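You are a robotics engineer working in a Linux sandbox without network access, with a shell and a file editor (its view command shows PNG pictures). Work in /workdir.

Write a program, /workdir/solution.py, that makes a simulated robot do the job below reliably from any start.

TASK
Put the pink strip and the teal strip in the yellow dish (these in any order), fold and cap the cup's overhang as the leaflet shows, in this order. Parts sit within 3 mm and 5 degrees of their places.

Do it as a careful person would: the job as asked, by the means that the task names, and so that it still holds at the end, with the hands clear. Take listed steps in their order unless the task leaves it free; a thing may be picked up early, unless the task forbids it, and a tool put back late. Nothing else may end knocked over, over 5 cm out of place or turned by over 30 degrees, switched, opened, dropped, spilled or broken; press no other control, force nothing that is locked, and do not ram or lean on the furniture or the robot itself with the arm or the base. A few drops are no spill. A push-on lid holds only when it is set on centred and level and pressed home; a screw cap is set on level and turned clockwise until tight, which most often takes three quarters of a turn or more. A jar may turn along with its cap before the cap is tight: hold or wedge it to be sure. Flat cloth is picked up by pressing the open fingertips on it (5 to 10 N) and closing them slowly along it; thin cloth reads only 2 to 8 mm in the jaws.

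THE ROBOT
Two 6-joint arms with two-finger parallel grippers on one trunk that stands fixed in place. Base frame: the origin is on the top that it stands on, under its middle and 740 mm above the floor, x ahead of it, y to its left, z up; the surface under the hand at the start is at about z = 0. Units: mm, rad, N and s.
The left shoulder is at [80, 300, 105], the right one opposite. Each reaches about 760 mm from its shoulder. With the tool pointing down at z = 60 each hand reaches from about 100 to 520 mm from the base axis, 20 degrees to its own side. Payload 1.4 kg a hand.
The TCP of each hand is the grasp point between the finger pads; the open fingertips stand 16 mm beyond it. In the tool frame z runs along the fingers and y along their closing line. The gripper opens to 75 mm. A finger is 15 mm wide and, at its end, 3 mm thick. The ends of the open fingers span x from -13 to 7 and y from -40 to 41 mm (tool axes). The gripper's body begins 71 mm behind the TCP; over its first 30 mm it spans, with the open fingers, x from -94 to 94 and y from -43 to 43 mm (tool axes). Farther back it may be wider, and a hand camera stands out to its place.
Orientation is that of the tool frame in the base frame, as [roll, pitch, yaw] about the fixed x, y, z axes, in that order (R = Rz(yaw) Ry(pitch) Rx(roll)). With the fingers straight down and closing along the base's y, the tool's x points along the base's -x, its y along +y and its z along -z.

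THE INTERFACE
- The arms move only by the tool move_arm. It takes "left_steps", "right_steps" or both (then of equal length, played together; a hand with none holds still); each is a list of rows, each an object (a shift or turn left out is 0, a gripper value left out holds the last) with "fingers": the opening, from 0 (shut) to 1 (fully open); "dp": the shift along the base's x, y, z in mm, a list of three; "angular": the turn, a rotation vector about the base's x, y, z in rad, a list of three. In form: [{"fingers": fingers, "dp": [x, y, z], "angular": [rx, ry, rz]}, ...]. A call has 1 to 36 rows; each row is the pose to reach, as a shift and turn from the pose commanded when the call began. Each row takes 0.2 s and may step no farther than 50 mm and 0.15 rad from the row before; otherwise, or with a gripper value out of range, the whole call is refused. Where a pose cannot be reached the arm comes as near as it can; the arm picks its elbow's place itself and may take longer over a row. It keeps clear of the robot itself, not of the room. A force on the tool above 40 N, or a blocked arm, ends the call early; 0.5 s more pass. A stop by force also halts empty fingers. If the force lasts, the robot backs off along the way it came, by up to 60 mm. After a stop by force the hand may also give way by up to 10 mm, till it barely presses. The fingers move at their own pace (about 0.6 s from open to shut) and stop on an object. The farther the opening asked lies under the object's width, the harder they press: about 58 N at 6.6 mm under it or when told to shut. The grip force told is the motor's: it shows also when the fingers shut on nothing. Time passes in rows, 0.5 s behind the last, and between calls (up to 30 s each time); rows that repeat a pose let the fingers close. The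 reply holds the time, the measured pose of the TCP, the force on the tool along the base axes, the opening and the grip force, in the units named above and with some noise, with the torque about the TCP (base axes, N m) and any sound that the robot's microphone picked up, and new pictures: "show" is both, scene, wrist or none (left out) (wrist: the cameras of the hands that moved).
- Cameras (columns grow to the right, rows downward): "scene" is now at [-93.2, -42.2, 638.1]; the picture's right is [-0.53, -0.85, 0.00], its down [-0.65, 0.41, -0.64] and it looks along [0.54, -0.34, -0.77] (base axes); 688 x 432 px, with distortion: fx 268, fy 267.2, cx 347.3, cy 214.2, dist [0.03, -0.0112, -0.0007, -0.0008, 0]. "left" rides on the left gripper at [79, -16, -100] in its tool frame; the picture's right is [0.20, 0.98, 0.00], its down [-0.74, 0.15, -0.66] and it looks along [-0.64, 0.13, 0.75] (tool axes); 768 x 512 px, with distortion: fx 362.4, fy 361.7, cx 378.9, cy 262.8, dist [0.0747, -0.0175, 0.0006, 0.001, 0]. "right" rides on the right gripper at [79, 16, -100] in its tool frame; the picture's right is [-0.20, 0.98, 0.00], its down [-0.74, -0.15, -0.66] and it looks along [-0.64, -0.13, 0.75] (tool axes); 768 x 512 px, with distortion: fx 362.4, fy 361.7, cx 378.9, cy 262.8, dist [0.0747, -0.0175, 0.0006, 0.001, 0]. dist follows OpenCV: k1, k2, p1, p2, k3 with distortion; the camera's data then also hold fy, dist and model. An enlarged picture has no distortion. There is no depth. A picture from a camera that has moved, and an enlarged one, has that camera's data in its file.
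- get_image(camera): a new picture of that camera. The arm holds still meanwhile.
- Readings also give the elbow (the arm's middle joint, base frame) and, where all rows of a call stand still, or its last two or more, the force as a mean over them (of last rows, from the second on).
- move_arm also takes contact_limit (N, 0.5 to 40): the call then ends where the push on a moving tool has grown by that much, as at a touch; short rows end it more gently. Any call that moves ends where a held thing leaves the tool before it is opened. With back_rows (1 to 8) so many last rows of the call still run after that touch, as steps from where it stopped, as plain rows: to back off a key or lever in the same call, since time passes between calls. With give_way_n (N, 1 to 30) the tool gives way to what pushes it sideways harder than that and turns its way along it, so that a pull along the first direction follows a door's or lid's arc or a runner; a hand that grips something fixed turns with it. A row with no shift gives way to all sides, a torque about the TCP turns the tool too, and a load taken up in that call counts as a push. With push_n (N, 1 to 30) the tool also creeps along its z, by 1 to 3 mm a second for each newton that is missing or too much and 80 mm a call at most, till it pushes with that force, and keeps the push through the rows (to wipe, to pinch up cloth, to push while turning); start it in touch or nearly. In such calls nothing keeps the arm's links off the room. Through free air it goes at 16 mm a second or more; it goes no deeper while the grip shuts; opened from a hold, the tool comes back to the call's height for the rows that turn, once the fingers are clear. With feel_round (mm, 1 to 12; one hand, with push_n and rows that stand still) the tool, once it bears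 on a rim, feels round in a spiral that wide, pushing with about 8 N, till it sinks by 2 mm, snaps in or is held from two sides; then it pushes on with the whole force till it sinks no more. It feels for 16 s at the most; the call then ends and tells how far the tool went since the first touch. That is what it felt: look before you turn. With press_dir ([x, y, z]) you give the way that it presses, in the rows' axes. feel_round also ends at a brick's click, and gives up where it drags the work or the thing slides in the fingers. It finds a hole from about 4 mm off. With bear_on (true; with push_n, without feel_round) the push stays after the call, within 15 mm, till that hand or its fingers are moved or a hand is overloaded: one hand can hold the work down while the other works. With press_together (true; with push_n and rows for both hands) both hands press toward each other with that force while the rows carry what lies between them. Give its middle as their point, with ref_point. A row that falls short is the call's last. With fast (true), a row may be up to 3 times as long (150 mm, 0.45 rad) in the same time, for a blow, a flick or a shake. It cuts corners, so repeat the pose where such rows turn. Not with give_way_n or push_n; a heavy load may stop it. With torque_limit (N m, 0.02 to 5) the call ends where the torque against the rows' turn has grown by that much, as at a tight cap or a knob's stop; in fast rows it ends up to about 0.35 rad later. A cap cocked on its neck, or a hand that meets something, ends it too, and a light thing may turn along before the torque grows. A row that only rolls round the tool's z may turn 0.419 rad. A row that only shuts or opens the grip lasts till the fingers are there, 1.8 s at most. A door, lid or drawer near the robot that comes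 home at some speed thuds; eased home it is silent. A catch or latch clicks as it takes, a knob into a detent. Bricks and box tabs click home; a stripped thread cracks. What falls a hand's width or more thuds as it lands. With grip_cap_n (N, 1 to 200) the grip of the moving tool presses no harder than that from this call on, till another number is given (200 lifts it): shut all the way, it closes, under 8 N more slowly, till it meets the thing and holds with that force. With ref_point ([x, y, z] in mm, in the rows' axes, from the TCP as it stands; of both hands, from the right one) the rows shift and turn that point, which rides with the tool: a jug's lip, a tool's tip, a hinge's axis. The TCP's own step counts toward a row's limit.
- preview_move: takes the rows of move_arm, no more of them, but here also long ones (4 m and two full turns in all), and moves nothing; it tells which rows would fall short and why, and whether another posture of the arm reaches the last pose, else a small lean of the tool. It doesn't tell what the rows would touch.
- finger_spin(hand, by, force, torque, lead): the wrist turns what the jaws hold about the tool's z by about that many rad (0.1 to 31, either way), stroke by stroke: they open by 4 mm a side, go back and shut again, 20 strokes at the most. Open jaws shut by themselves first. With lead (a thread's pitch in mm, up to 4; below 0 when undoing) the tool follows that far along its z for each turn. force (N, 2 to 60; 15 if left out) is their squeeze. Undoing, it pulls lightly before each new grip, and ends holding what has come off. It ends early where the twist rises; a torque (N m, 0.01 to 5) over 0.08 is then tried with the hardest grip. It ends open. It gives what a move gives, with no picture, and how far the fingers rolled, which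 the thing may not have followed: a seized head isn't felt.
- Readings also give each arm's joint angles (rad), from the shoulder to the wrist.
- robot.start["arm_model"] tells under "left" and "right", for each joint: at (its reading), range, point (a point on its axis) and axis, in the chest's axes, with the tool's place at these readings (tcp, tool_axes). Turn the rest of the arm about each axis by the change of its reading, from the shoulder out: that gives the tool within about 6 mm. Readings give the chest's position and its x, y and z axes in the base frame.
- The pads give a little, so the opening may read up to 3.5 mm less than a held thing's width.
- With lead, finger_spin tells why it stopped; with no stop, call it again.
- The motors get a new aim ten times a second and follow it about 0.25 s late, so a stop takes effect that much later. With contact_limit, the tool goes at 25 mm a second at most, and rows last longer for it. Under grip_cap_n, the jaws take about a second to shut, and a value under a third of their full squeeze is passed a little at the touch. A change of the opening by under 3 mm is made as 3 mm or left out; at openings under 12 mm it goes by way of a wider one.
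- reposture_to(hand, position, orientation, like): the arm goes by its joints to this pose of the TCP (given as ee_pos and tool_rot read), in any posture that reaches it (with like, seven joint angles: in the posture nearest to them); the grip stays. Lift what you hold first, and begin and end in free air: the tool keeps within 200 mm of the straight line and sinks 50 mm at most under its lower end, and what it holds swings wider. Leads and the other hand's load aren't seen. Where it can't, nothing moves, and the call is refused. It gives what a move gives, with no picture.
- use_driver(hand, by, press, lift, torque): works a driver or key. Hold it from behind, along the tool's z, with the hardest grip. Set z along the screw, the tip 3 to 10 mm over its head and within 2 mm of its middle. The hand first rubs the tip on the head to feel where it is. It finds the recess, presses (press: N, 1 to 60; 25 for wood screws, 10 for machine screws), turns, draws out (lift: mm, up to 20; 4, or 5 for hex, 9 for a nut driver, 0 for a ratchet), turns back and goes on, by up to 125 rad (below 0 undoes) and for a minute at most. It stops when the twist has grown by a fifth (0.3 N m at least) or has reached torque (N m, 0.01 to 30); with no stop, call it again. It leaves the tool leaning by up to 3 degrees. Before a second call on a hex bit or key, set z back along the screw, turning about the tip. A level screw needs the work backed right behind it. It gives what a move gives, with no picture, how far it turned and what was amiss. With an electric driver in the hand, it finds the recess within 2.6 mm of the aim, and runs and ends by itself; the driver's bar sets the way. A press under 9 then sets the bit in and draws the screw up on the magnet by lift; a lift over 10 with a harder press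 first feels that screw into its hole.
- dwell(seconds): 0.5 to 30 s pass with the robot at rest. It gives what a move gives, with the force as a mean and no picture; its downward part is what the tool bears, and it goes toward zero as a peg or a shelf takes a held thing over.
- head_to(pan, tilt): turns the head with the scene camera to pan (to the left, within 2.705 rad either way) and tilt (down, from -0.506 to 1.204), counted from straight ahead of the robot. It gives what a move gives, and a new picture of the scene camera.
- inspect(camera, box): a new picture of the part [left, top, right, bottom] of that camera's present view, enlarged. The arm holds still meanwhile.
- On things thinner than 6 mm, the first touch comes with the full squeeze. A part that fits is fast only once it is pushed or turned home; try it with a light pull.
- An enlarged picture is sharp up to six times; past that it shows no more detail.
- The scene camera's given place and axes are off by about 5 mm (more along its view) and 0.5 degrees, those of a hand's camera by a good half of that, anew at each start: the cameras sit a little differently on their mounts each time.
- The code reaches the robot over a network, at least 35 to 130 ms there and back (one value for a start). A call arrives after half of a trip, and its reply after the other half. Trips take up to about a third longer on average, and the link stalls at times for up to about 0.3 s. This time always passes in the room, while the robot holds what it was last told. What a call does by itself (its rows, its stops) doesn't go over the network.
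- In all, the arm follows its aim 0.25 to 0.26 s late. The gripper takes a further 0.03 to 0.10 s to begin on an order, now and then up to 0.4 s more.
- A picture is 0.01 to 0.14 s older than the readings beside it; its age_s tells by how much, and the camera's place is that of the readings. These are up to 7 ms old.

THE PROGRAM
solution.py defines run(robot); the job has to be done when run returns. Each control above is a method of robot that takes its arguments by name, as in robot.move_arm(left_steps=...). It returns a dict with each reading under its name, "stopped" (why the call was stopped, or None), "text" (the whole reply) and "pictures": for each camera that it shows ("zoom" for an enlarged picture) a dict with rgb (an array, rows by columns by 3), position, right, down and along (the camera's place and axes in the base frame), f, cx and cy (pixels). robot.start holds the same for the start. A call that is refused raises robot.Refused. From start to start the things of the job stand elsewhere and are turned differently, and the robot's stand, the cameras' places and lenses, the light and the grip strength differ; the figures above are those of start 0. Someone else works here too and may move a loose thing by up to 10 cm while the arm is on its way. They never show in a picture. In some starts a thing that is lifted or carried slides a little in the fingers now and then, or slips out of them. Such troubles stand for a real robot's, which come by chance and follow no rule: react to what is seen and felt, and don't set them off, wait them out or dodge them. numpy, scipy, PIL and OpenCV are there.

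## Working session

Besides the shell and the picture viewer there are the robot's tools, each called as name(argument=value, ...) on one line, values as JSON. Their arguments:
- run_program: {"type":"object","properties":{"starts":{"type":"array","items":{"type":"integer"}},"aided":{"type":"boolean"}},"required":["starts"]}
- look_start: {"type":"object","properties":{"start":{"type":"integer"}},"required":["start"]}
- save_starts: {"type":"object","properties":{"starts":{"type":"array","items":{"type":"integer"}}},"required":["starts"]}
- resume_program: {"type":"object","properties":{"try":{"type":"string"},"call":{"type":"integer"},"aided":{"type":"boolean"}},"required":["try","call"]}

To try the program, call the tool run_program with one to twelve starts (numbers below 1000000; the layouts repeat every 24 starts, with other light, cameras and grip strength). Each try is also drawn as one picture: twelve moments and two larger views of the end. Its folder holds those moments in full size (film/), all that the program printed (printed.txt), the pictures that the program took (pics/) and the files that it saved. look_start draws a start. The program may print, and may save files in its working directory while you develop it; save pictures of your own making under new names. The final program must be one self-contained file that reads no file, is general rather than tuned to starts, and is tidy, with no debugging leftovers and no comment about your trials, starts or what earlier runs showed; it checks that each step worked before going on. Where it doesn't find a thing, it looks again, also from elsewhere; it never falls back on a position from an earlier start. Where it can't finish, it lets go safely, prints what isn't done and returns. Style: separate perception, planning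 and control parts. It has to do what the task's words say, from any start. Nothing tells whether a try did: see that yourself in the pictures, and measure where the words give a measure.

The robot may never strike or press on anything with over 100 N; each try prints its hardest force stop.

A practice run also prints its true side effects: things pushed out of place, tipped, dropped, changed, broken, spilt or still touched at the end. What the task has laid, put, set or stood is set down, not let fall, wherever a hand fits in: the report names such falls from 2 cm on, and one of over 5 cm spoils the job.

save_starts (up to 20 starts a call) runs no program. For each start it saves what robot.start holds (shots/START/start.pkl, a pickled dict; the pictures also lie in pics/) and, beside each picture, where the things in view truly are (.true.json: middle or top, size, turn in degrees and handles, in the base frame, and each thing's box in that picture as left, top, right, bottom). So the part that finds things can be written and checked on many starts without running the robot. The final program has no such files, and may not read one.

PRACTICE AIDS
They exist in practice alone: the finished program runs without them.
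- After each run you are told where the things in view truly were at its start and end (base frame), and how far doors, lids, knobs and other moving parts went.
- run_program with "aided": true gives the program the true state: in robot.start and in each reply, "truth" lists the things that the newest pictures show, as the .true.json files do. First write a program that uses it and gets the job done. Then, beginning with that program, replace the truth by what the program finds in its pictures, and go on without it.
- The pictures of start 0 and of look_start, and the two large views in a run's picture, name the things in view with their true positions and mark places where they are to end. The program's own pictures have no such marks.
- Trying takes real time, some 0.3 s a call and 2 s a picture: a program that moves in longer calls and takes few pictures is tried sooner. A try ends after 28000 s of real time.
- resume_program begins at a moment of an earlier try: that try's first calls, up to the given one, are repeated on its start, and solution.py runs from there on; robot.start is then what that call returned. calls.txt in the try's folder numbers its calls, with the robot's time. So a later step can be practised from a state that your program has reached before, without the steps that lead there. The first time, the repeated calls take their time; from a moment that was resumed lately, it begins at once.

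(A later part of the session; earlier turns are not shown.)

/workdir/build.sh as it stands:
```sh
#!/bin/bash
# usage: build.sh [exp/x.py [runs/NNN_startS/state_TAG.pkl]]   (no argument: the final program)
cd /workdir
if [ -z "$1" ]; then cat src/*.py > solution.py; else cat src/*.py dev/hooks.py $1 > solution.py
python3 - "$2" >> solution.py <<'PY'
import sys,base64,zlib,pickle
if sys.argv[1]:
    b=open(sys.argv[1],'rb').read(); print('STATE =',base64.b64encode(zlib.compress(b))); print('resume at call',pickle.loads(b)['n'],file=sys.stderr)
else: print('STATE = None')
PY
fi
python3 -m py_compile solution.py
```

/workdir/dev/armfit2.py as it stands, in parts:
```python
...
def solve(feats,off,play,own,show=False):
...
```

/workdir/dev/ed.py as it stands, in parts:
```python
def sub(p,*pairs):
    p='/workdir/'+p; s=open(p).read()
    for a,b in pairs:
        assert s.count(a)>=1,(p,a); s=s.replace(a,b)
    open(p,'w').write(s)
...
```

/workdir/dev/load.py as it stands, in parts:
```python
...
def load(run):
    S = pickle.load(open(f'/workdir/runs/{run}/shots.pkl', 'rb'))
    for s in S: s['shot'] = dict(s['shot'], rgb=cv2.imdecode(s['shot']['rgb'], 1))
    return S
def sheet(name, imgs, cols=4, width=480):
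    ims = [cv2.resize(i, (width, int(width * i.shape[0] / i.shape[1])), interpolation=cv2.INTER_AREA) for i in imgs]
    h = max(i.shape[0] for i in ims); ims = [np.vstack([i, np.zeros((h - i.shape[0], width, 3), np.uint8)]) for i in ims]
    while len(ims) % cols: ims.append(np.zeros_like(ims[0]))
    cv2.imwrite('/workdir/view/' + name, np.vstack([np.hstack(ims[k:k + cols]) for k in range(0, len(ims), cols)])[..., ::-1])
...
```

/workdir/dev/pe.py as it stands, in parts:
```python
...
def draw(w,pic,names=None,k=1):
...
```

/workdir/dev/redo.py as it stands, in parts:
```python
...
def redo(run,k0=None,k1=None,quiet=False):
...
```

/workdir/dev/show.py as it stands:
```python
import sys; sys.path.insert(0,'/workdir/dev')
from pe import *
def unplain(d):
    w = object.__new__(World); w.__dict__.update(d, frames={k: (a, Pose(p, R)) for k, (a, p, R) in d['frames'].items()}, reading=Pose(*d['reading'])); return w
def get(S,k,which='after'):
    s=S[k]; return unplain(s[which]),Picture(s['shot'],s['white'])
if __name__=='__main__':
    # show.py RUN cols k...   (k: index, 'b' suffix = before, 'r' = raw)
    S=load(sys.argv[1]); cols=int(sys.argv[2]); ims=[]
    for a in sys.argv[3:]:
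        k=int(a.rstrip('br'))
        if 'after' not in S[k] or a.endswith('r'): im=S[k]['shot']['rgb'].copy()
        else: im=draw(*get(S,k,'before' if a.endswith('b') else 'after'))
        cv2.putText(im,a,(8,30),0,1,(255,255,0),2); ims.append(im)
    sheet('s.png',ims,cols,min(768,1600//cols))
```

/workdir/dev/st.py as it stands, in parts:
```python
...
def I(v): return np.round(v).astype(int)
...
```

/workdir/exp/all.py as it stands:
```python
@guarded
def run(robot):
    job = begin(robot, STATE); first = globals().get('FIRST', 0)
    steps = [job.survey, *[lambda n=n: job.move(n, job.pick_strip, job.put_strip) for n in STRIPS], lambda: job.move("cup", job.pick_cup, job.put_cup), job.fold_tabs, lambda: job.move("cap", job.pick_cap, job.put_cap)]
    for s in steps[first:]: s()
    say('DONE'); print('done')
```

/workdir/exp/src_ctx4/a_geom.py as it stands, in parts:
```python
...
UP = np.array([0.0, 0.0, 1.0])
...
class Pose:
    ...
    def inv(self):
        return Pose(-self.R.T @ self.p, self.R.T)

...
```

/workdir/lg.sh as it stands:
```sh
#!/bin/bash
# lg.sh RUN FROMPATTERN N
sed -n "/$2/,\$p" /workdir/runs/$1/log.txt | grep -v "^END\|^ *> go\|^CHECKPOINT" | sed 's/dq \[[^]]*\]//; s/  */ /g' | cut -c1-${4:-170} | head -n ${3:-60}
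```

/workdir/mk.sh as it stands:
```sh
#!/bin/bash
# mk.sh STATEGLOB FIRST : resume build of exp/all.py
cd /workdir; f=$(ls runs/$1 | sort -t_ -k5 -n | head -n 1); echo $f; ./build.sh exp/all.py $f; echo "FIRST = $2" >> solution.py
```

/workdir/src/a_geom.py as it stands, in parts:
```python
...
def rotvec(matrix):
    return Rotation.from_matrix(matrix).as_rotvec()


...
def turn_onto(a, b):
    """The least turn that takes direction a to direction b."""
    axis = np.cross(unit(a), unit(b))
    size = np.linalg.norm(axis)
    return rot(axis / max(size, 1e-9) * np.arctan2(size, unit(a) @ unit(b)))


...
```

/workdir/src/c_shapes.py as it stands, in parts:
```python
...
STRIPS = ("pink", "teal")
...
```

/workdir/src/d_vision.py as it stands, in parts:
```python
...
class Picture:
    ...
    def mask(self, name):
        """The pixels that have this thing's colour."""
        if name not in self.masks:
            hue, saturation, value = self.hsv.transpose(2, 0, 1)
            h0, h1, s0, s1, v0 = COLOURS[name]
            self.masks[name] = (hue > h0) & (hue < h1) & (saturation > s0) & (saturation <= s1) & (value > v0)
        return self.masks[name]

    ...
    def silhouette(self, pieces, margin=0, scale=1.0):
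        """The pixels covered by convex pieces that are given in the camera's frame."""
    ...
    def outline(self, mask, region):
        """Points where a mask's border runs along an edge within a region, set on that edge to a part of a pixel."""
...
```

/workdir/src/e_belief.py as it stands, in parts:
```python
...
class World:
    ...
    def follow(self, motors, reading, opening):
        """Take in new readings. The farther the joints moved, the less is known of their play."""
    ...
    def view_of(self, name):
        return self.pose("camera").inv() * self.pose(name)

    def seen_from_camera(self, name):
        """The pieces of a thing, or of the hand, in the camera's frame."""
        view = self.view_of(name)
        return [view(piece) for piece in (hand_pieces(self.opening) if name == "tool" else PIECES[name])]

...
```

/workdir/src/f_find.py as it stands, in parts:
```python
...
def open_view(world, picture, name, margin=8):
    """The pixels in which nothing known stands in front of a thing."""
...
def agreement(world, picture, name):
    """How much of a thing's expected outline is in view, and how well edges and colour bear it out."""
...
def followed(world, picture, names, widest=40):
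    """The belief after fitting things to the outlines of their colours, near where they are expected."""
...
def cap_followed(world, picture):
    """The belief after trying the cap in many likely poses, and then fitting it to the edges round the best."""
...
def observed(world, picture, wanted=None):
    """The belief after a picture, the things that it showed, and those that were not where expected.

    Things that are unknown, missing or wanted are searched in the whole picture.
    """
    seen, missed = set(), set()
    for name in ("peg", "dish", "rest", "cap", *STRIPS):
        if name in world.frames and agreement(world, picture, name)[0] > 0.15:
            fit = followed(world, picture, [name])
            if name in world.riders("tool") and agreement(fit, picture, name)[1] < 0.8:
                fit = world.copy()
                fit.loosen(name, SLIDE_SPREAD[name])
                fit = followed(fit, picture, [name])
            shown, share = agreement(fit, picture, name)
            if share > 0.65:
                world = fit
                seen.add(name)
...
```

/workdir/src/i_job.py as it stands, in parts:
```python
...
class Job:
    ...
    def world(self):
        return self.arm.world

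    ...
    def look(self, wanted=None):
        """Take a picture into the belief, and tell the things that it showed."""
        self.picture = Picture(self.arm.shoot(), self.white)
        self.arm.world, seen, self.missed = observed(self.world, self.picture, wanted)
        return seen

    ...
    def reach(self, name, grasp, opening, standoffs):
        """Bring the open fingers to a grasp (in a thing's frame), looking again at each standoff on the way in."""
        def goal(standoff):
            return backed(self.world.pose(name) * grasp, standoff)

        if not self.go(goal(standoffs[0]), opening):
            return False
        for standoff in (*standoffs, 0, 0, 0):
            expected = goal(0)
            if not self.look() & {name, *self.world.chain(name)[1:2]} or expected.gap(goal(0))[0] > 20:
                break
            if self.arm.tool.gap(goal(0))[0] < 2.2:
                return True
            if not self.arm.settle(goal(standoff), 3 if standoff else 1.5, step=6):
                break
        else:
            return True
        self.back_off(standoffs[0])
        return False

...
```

```bash
cd /workdir && for f in /tmp/t8.py /tmp/t9.py /tmp/t10.py dev/st.py dev/ed.py; do echo "--- $f"; cat $f; done; ls exp dev runs; nproc; echo $PYTHONPATH
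```

```text
--- /tmp/t8.py
from st import *
ims=[]
for run,ks in (('024_start4',(4,5,7,8)),('023_start4',(38,40,44,52,58)),('022_start0',(4,6,18))):
    S=load(run)
    for k in ks:
        w,pic=get(S,k,'before')
        if run[2]=='4' and k in (7,8):
            w=get(S,7,'before')[0]; b=get(S,k,'before')[0]; w.follow(b.motors,b.reading,b.opening); w.loosen('cap',spread((2.6,2.6,1.3),(5,5,0)))
        import time; t0=time.time(); followed(w,pic,["cap"]); t0=time.time()-t0; w,seen,missed=observed(w,pic); T=S[k]['truth']
        print("%.2f"%t0,run,k,seen,missed,np.subtract(T['gold foot cap']['centre'],T['slim cup']['centre']),T['gold foot cap']['tilt'],'belief',w.pose('cap')((0,0,6))-w.pose('cup').p, I(np.arccos(w.pose('cap').R[2,2])/DEG))
        px=pic.pixels(np.vstack(w.seen_from_camera('cap'))); c=(px.min(0)+px.max(0))/2; r=max((px.max(0)-px.min(0))*[.65,1.0]); pic.rgb=255*(pic.rgb/255)**.7; im=draw(w,pic,['cap'],3)
        M=np.array([[400/(3*r),0,400-c[0]*400/r],[0,400/(3*r),260-c[1]*400/r]]); im=cv2.warpAffine(im,M,(800,520),flags=cv2.INTER_AREA); cv2.putText(im,str(k),(8,30),0,1,(255,255,0),2); ims.append(im)
sheet('s.png',ims,4,380)
--- /tmp/t9.py
from st import *
from replay import replay,err
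from redo import redo
def crop(w,pic,tag):
    px=pic.pixels(np.vstack(w.seen_from_camera('cap'))); c=(px.min(0)+px.max(0))/2; r=max((px.max(0)-px.min(0))*[.65,1.0]); pic.rgb=255*(pic.rgb/255)**.7; s=int(np.clip(200/r,1,5)); im=draw(w,pic,['cap'],s)
    M=np.array([[120/(s*r),0,120-c[0]*120/r],[0,120/(s*r),80-c[1]*120/r]]); im=cv2.warpAffine(im,M,(240,160),flags=cv2.INTER_LINEAR); cv2.putText(im,tag,(4,16),0,.5,(255,255,0),1); return im
ims=[]
if sys.argv[1]=='a':
  for n in (25,27,41,42,47):
    S,out=replay(f'015_start{n}',False); ks=[k for k,o in enumerate(out) if 'cap' in o[2]|o[3]]
    print(n,[k for k in ks if 'cap' in out[k][3]],len(ks),err(out[-1][0],S[-1]['truth']))
    ims+=[crop(*out[k][:2],'%d:%d'%(n,k)) for k in ks[:1]+ks[-2:]]
else:
  for run,a,b in (('023_start4',33,38),('023_start7',35,39),('024_start4',0,3)):
    S,res=redo(run,a,b,True); ims+=[crop(*res[k][:2],'%s:%d'%(run[-1],k)) for k in res if 'cap' in res[k][2]|res[k][3]]
    print([k for k in res if 'cap' in res[k][3]])
pickle.dump(ims,open('/tmp/ims_%s.pkl'%sys.argv[1],'wb'))
--- /tmp/t10.py
from st import *
from redo import redo
S,res=redo('023_start4',33,38,True); w,pic=res[38][:2]; old=get(S,38)[0]
region=open_view(w,pic,'cap',2); gold, edges = (pic.mask("cap") - 0.5) * region, (np.tanh(pic.contrast / 0.35) - 0.2) * region
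B=lambda x: cv2.GaussianBlur(x,(0,0),.7)
for v in (w,old): print(v.view_of('cap').p, cap_scores(pic,v.view_of('cap'),np.zeros((1,5)),B(gold),0*edges)*100,cap_scores(pic,v.view_of('cap'),np.zeros((1,5)),0*gold,B(edges))*100)
px=pic.pixels(np.vstack(w.seen_from_camera('cap'))); a,b=I(px.min(0))-20,I(px.max(0))+20; c=lambda im: cv2.resize(im[a[1]:b[1],a[0]:b[0]],None,fx=3.5,fy=3.5)
G3=lambda x: np.dstack([np.clip(x*255,0,255).astype(np.uint8)]*3)
sheet('s.png',[c(draw(w,pic,['cap'])),c(draw(old,pic,['cap'])),c(G3(gold+.5)),c(G3(edges+.2))],2,600)
--- dev/st.py
import sys; sys.path.insert(0,'/workdir/dev')
from show import *
def state(pattern):
    f=sorted(glob.glob('/workdir/runs/'+pattern))[-1]; return unplain(pickle.load(open(f,'rb'))['world'])
def I(v): return np.round(v).astype(int)
def why(sp,q,allow,m):
    keep=sp.solids; bad=[]
    for nm in sorted(set(n for n,_ in keep)):
        sp.solids=[x for x in keep if x[0]==nm]
        if sp.clearance(q,allow)<m: bad.append('%s %.0f'%(nm,sp.clearance(q,allow)))
    sp.solids=keep; return bad
--- dev/ed.py
def sub(p,*pairs):
    p='/workdir/'+p; s=open(p).read()
    for a,b in pairs:
        assert s.count(a)>=1,(p,a); s=s.replace(a,b)
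    open(p,'w').write(s)
def cut(p,a,b,new):
    p='/workdir/'+p; s=open(p).read(); i=s.index(a); j=s.index(b,i) if b else len(s); open(p,'w').write(s[:i]+new+s[j:])
dev:
armfit.py
armfit2.py
bundle0.py
ed.py
explib.py
fake.py
fingerfit.py
hooks.py
layouts.py
load.py
p0.py
pe.py
redo.py
replay.py
shapefit.py
shapeview.py
sheet.py
show.py
st.py
v.py
v0.py
zoom.py

exp:
all.py
e1.py
e2.py
e3.py
e4.py
e5.py
e6.py
e7.py
e8.py
e9.py
j1.py
j2.py
j3.py
j4.py
k1.py
src_ctx4

runs:
003_start12
003_start22
003_start3
003_start6
004_start12
005_start12
005_start7
006_start12
006_start7
007_start12
008_start12
009_start12
010_start12
011_start12
012_start12
013_start12
014_start12
015_start25
015_start27
015_start29
015_start32
015_start41
015_start42
015_start45
015_start47
016_start0
017_start0
018_start0
019_start0
020_start0
021_start0
022_start0
023_start1
023_start2
023_start4
023_start5
023_start6
023_start7
024_start4
025_start4
2
```

```bash
cd /workdir && export PYTHONPATH=$PYTHONPATH:dev; cat > /tmp/t11.py <<'E'
from st import *
from redo import redo
S,res=redo('023_start4',33,38,True)
E
python3 /tmp/t11.py
```

```text
(no output)
```

```bash
cd /workdir && export PYTHONPATH=$PYTHONPATH:dev; python3 dev/redo.py 023_start4 30 40; grep -n "pic 3[0-9]\|pic 4[0-2]" runs/023_start4/log.txt; cat > /tmp/t11.py <<'E'
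from st import *
from redo import redo
S,res=redo('023_start4',33,37,True); w=res[37][0]
b,pic=get(S,38,'before'); w.follow(b.motors,b.reading,b.opening); old=get(S,38)[0]
pose=w.pose('cap')
slopes = w.slopes("cap", pose([[0, 0, 0]] * 3 + [[0, 1, 0], [-1, 0, 0]]), pose.R.T[[0, 1, 2, 2, 2]]); slopes[3:] -= slopes[2]
C=slopes@w.cov@slopes.T; print(np.sqrt(np.diag(C))*[1,1,1,57,57])
d=w.view_of('cap').inv()*old.view_of('cap'); x=np.r_[d.p,rotvec(turn_onto(UP,d.R[:,2]))[:2]]; print(x*[1,1,1,57,57], x@np.linalg.solve(C,x))
f=cap_followed(w,pic); d=w.view_of('cap').inv()*f.view_of('cap'); x=np.r_[d.p,rotvec(turn_onto(UP,d.R[:,2]))[:2]]; print(x*[1,1,1,57,57], x@np.linalg.solve(C,x))
E
python3 /tmp/t11.py
```

```text
30  dish(1.9,0.2|51,100) cap(1.9,0.2|51,100)z7.4 t0.3 cup(1.1,0.3|100,100)
31  dish(3.0,0.3|65,100) cap(2.6,0.3|93,100)z7.4 t0.3 cup(1.8,0.2|100,100)
32  dish(3.1,0.4|33,100) cap(3.4,0.3|25,100)z7.4 t0.4
33  dish(1.2,0.3|22,100) cap(1.1,0.3|21,100)z7.2 t0.4 cup(1.2,0.6|100,100)
34  dish(2.7,0.2|63,100) cap(2.7,0.2|95,100)z7.2 t0.3 cup(2.1,0.1|100,100)
35  cap(1.6,0.2|81,100)z7.3 t0.3
36  dish(7.7,1.3|16,77) cap(4.6,1.1|96,96)z6.1 t0.4
37  dish(3.1,0.7|18,72) cap(1.3,0.8|96,98)z6.0 t0.3
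38  dish(8.9,1.5|17,88) cap(6.0,1.6|97,91)z5.9 t0.3
39  cap(1.0,0.1|71,100)z43.4 t3.0
40  dish(1.1,0.1|33,100) cap(0.2,0.0|71,100)z218.7 t0.3 cup(1.0,0.1|100,100)
130:    pic 30 #84 dish(1.9,0.2) cap(1.9,0.2)[ 4.  4. -1.] cup(1.1,0.3)[5. 2. 0.] 
134:    pic 31 #87 dish(3.0,0.3)[2. 3.] cap(2.6,0.3)[ 4.  4. -1.] cup(1.9,0.2)[5. 2. 0.] 
138:    pic 32 #90 dish(3.0,0.3)[2. 3.] cap(3.4,0.3)[ 4.  4. -1.] 
142:    pic 33 #93 dish(1.0,0.4)[2. 3.] cap(1.0,0.4)[ 4.  4. -1.] cup(1.1,0.7)[4. 2. 0.] 
146:    pic 34 #96 dish(2.6,0.1) cap(2.7,0.2)[ 4.  4. -1.] cup(2.0,0.1)[4. 3. 0.] 
154:    pic 35 #99 cap(1.9,0.2)[ 4.  4. -1.] 
159:    pic 36 #101 dish(9.9,1.6)[2. 3.] cap(6.3,1.7)[ 4.  3. -1.] 
161:    pic 37 #103 dish(3.3,0.4)[2. 2.] cap(3.7,0.4)[ 4.  2. -1.] 
163:    pic 38 #105 cap(3.1,0.3)[ 4.  2. -1.] 
168:    pic 39 #110 cap(0.6,0.2)[ 3.  4. -1.] 
173:    pic 40 #112 dish(1.2,0.1)[2. 2.] cap(2.6,4.2)[ 5.  2. -1.] cup(1.1,0.1)[4. 3. 0.] 
176:    pic 41 #115 dish(0.8,0.2)[2. 2.] cap(0.7,0.1)[ 6.  1. -2.] cup(0.6,0.3)[4. 3. 0.] 
178:    pic 42 #117 dish(1.0,0.1)[2. 2.] cap(0.5,0.1)[ 7.  1. -2.] cup(0.8,0.3)[5. 2. 0.] 
[1.9 3.8 3.5 0.4 0.5]
[-0.2 -2.8 -1.9  0.1  0. ] 2.2986398306169473
[ 0.4 -2.8 -2.1  0.1 -0.1] 3.1827434970469612
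```

```bash
cd /workdir && export PYTHONPATH=$PYTHONPATH:dev; cat > /tmp/t11.py <<'E'
from st import *
from redo import redo
ims=[]
for k in (36,38):
    w,pic=get(load('023_start4'),k,'before')
    f=followed(w,pic,['dish']); g=cap_followed(w,pic)
    near=open_view(w,pic,'dish')&pic.silhouette(w.seen_from_camera('dish'),40); pts=pic.outline(pic.mask('dish'),near)
    for v in (f,g):
        im=draw(v,pic,['dish','cap'])
        for p in pts: cv2.circle(im,tuple(I(p).tolist()),1,(255,0,0),-1)
        ims.append(im)
sheet('s.png',ims,2,768)
E
python3 /tmp/t11.py
```

```text
(no output)
```

View /workdir/view/s.png

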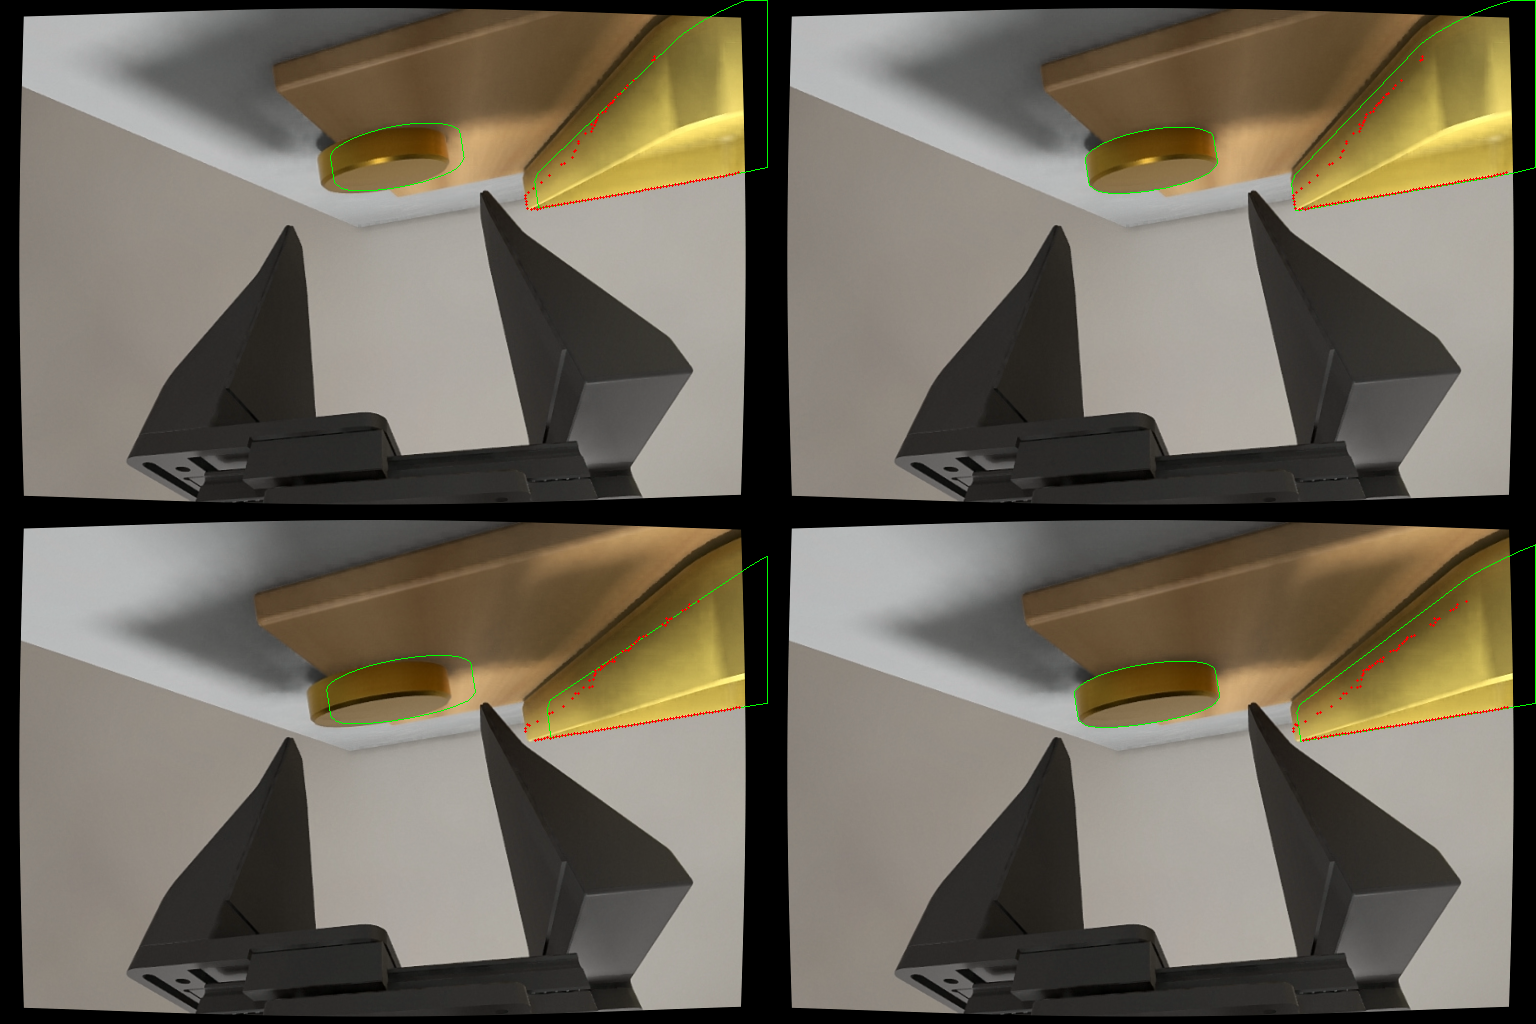

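```bash
cd /workdir && export PYTHONPATH=$PYTHONPATH:dev; python3 - <<'E'
from ed import *
sub('src/f_find.py',('''    for name in ("peg", "dish", "rest", "cap", *STRIPS):
        if name in world.frames and agreement(world, picture, name)[0] > 0.15:
''','''    for name in sorted(("peg", "dish", "rest", "cap", *STRIPS), key=lambda name: name != wanted):
        if name in world.frames and agreement(world, picture, name)[0] > (0.35 if name == "dish" else 0.15):
'''),('''Things that are unknown, missing or wanted are searched in the whole picture.''','''The wanted thing goes first. It, and things that are unknown or missing, are searched in the whole picture.'''))
sub('src/i_job.py',('if not self.look() & {name,','if not self.look(name) & {name,'))
E
python3 dev/redo.py 023_start4 33 44; python3 /tmp/t8.py; ./mk.sh '023_start4/state_pick_cap_cap_97.pkl' 5
```

```text
33  cap(1.2,0.5|21,100)z7.4 t0.4 cup(1.1,0.7|100,100)
34  dish(2.9,0.2|63,100) cap(2.9,0.2|95,100)z7.3 t0.3 cup(2.1,0.1|100,100)
35  cap(1.7,0.2|81,100)z7.4 t0.3
36  cap(2.0,0.1|96,100)z7.3 t0.3
37  cap(1.2,0.1|96,100)z7.3 t0.3
38  cap(3.4,0.3|96,100)z7.3 t0.3
39  cap(1.0,0.1|71,100)z43.4 t3.0
40  cap(0.2,0.0|71,100)z219.3 t0.4 cup(1.6,0.7|100,100)
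41  cap(0.1,0.0|71,100)z204.5 t3.9 cup(0.9,0.5|100,100)
42  cap(0.1,0.0|71,100)z191.4 t4.5 cup(1.0,0.6|100,100)
43  cap(0.3,3.4|71,100)z190.3 t1.7 cup(1.1,0.3|100,100)
44  cap(2.4,0.9|70,100)z191.0 t3.2 cup(0.7,0.3|100,100)
0.24 024_start4 4 {'cap'} set() [ 235. -194.  -61.] 3 belief [ 233.9 -196.6  -63.6] 3
0.24 024_start4 5 {'cap', 'cup', 'dish'} set() [  1.   3. 104.] 1 belief [ -1.5   0.2 104.2] 1
0.22 024_start4 7 {'cap', 'cup', 'dish'} set() [ 5.  3. 86.] 12 belief [ 7.1  3.4 85.3] 12
0.22 024_start4 8 {'cap', 'cup', 'dish'} set() [ 5.  3. 86.] 12 belief [ 5.1  2.5 86.3] 11
0.22 023_start4 38 {'cap'} set() [ 226. -198.  -99.] 0 belief [ 226.2 -198.7 -100.5] 0
0.23 023_start4 40 {'cap', 'cup'} set() [  2.  -2. 111.] 0 belief [  2.3  -4.3 110. ] 5
0.23 023_start4 44 {'cap', 'cup'} set() [ 1.  0. 83.] 0 belief [ 2.8 -1.1 83.7] 3
0.24 023_start4 52 {'cap', 'cup'} set() [  0.   0. 113.] 4 belief [  0.7  -2.1 116.5] 6
0.23 023_start4 58 {'cup'} {'cap'} [ 11.   5. 112.] 16 belief [  0.4  -1.5 111.6] 0
0.22 022_start0 4 {'cap'} set() [ 180. -186.  -99.] 0 belief [ 179.1 -189.1 -101.3] 0
0.23 022_start0 6 {'cap', 'cup', 'dish'} set() [ -2.   0. 116.] 1 belief [  0.2  -0.8 114.7] 1
0.22 022_start0 18 {'cap', 'cup', 'dish'} set() [ 0.  0. 82.] 0 belief [ 0.5 -0.  82.1] 1
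runs/023_start4/state_pick_cap_cap_97.pklresume at call 97
```

resume_program(try="023_start4", call=97, aided=true)

```text
start 4: the program ran to its end; ended at 270 s after 27 calls; force stops 0; side effects: none; picture: runs/026_start4/film.png
truly, at the start (base frame, mm): pink strip middle [262.0, -187.0, 84.0], turned 0.0 degrees; dish top [748.0, -136.0, 12.0], turned 5.0 degrees; teal strip middle [266.0, -155.0, 82.0], turned -167.0 degrees; purple cup peg middle [507.0, -92.0, 91.0], turned 6.0 degrees; slim cup middle [258.0, -174.0, 50.0], turned -84.0 degrees; gold foot cap middle [734.0, -290.0, 14.0], turned -45.0 degrees; fourth vinyl tab middle [344.0, -155.0, 73.0], turned to -4.0 degrees (shut 90.0, open 0.0); leaflet middle [447.0, 119.0, 133.0], turned -3.0 degrees; wooden cup rest middle [263.0, -174.0, 23.0], turned 6.0 degrees; small pine board middle [753.0, -182.0, 4.0], turned 5.0 degrees; yellow dish middle [748.0, -136.0, 23.0], turned 5.0 degrees
truly, at the end (base frame, mm): pink strip middle [744.0, -147.0, 15.0], turned -35.0 degrees; dish top [748.0, -136.0, 12.0], turned 5.0 degrees; teal strip middle [716.0, -133.0, 26.0], turned 50.0 degrees; purple cup peg middle [507.0, -92.0, 91.0], turned 6.0 degrees; slim cup middle [507.0, -91.0, 113.0], turned -62.0 degrees; gold foot cap middle [507.0, -91.0, 195.0], turned -22.0 degrees; leaflet middle [447.0, 119.0, 133.0], turned -3.0 degrees; yellow dish middle [748.0, -136.0, 23.0], turned 5.0 degrees; wooden cup rest middle [263.0, -174.0, 23.0], turned 6.0 degrees; small pine board middle [753.0, -182.0, 4.0], turned 5.0 degrees
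truly, parts that move: fourth vinyl tab turns from 90 (shut) to 0 (open) degrees: -4 at the start, -4 to 90 on the way, 90 at the end; fifth vinyl tab turns from 90 (shut) to 0 (open) degrees: 90 at the start, 90 to 90 on the way, 90 at the end; third vinyl tab turns from 90 (shut) to 0 (open) degrees: 90 at the start, 90 to 90 on the way, 90 at the end; sixth vinyl tab turns from 90 (shut) to 0 (open) degrees: 90 at the start, 90 to 90 on the way, 90 at the end; second vinyl tab turns from 90 (shut) to 0 (open) degrees: 90 at the start, 90 to 90 on the way, 90 at the end; seventh vinyl tab turns from 90 (shut) to 0 (open) degrees: 90 at the start, 90 to 90 on the way, 90 at the end; first vinyl tab turns from 90 (shut) to 0 (open) degrees: 90 at the start, 90 to 90 on the way, 90 at the end; eighth vinyl tab turns from 90 (shut) to 0 (open) degrees: 90 at the start, 90 to 90 on the way, 90 at the end
done
```

```bash
cd /workdir && ./lg.sh 026_start4 "pick_cap" 70 200
```

```text
 > pick_cap cap
 > examine cap 240
 #98 t224 r28 p [ 654.3 -309.3 101.8] w 0.0/43 F [ 3. -1. 0.] off [-0.4 0.4 0.7] 
 pic 0 #99 cap(2.2,0.2)[ 4. 4. -1.] 
 > take cap 72.0 25
 > reach cap 72.0
 #100 t230 r23 p [ 696.2 -290.6 53.4] w 72.0/0 F [-0. 0. 1.] off [-0.3 0.3 1.9] 
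 pic 1 #101 cap(2.6,0.2)[ 4. 4. -1.] 
 #102 t232 r2 p [ 695.8 -289.5 50.4] w 72.0/0 F [-1. 1. 1.] off [-0.8 -0.1 1.8] 
 pic 2 #103 cap(0.6,0.1)[ 4. 4. -1.] 
 #104 t234 r5 p [ 713.5 -288.6 35.7] w 72.0/0 F [-5. -0. -0.] off [-0.2 0.5 1.4] 
 pic 3 #105 cap(1.1,0.1)[ 4. 4. -1.] 
 #106 t236 r4 p [ 726.5 -288.8 24.5] w 72.0/0 F [-3. -1. 0.] off [-0.8 0. 1.3] 
 pic 4 #107 cap(1.5,0.2)[ 3. 3. -1.] 
 #108 t238 r4 p [ 726.6 -288.9 23.7] w 58.8/22 F [ 0. -0. 0.] off [-0.7 -0.1 0.5] 
 #109 t240 r6 p [ 730.6 -288.7 59.8] w 58.8/22 F [11. 0. 0.] off [-0.4 0.5 -1.8] 
 pic 5 #110 cap(1.2,3.9)[ 3. 3. -2.] 
 > put_cap cap
 #111 t246 r25 p [502. -95.8 229.6] w 58.8/22 F [-2. -2. -3.] off [-0.2 0.2 0.3] 
 pic 6 #112 cap(0.2,0.0)[ 4. 2. -1.] cup(1.1,0.8)[4. 3. 0.] 
 #113 t248 r4 p [500.6 -95.7 216.9] w 58.8/21 F [3. 1. 1.] off [-0.5 -0.4 -1.3] 
 #114 t249 r2 p [500.3 -94.5 218.3] w 58.8/22 F [-1. 0. -1.] off [-1. 0.5 -1.1] 
 pic 7 #115 cap(0.2,0.0)[ 5. 2. -2.] cup(0.8,0.6)[4. 3. 0.] 
 #116 t252 r8 p [500.5 -95.1 205.2] w 58.8/22 F [3. 1. 2.] off [-0.1 0.4 -0.3] 
 #117 t254 r4 p [500.7 -95.3 205.1] w 74.8/0 F [ 1. 1. -0.] off [ 0.1 0.2 -0.4] 
 > back_off 50
 #118 t255 r6 p [ 465.7 -112.3 234.2] w 74.8/0 F [2. 1. 0.] off [ 0.8 0.2 -0.2] 
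 > press_cap
 #119 t258 r13 p [505.7 -94.5 241.6] w 16.4/0 F [-4. -2. -4.] off [ 0.3 -0.8 -0.9] 
 pic 8 #120 dish(2.9,0.4)[2. 3.] cap(2.5,0.2)[4. 1. 0.] cup(2.4,0.4)[5. 2. 0.] 
 #121 t261 r9 p [503.1 -94.3 217.9] w 0.0/14 F [3. 2. 3.] off [-0.5 0.8 -0.1] 
 #122 t268 r32 p [503.7 -93.8 218.8] w 0.0/13 F [-3. -2. -2.] off [-0.3 0.8 0.5] | heard: snap
 #123 t270 r4 p [503.4 -94.1 243.5] w 0.0/13 F [-4. -2. -3.] off [-0.7 0.4 0.1] 
 pic 9 #124 dish(2.1,0.6)[2. 3.] cap(2.8,0.6)[4. 1. 1.] cup(2.5,0.6)[4. 2. 0.] 
DONE
```

```bash
cd /workdir && ./build.sh exp/all.py
```

```text
(no output)
```

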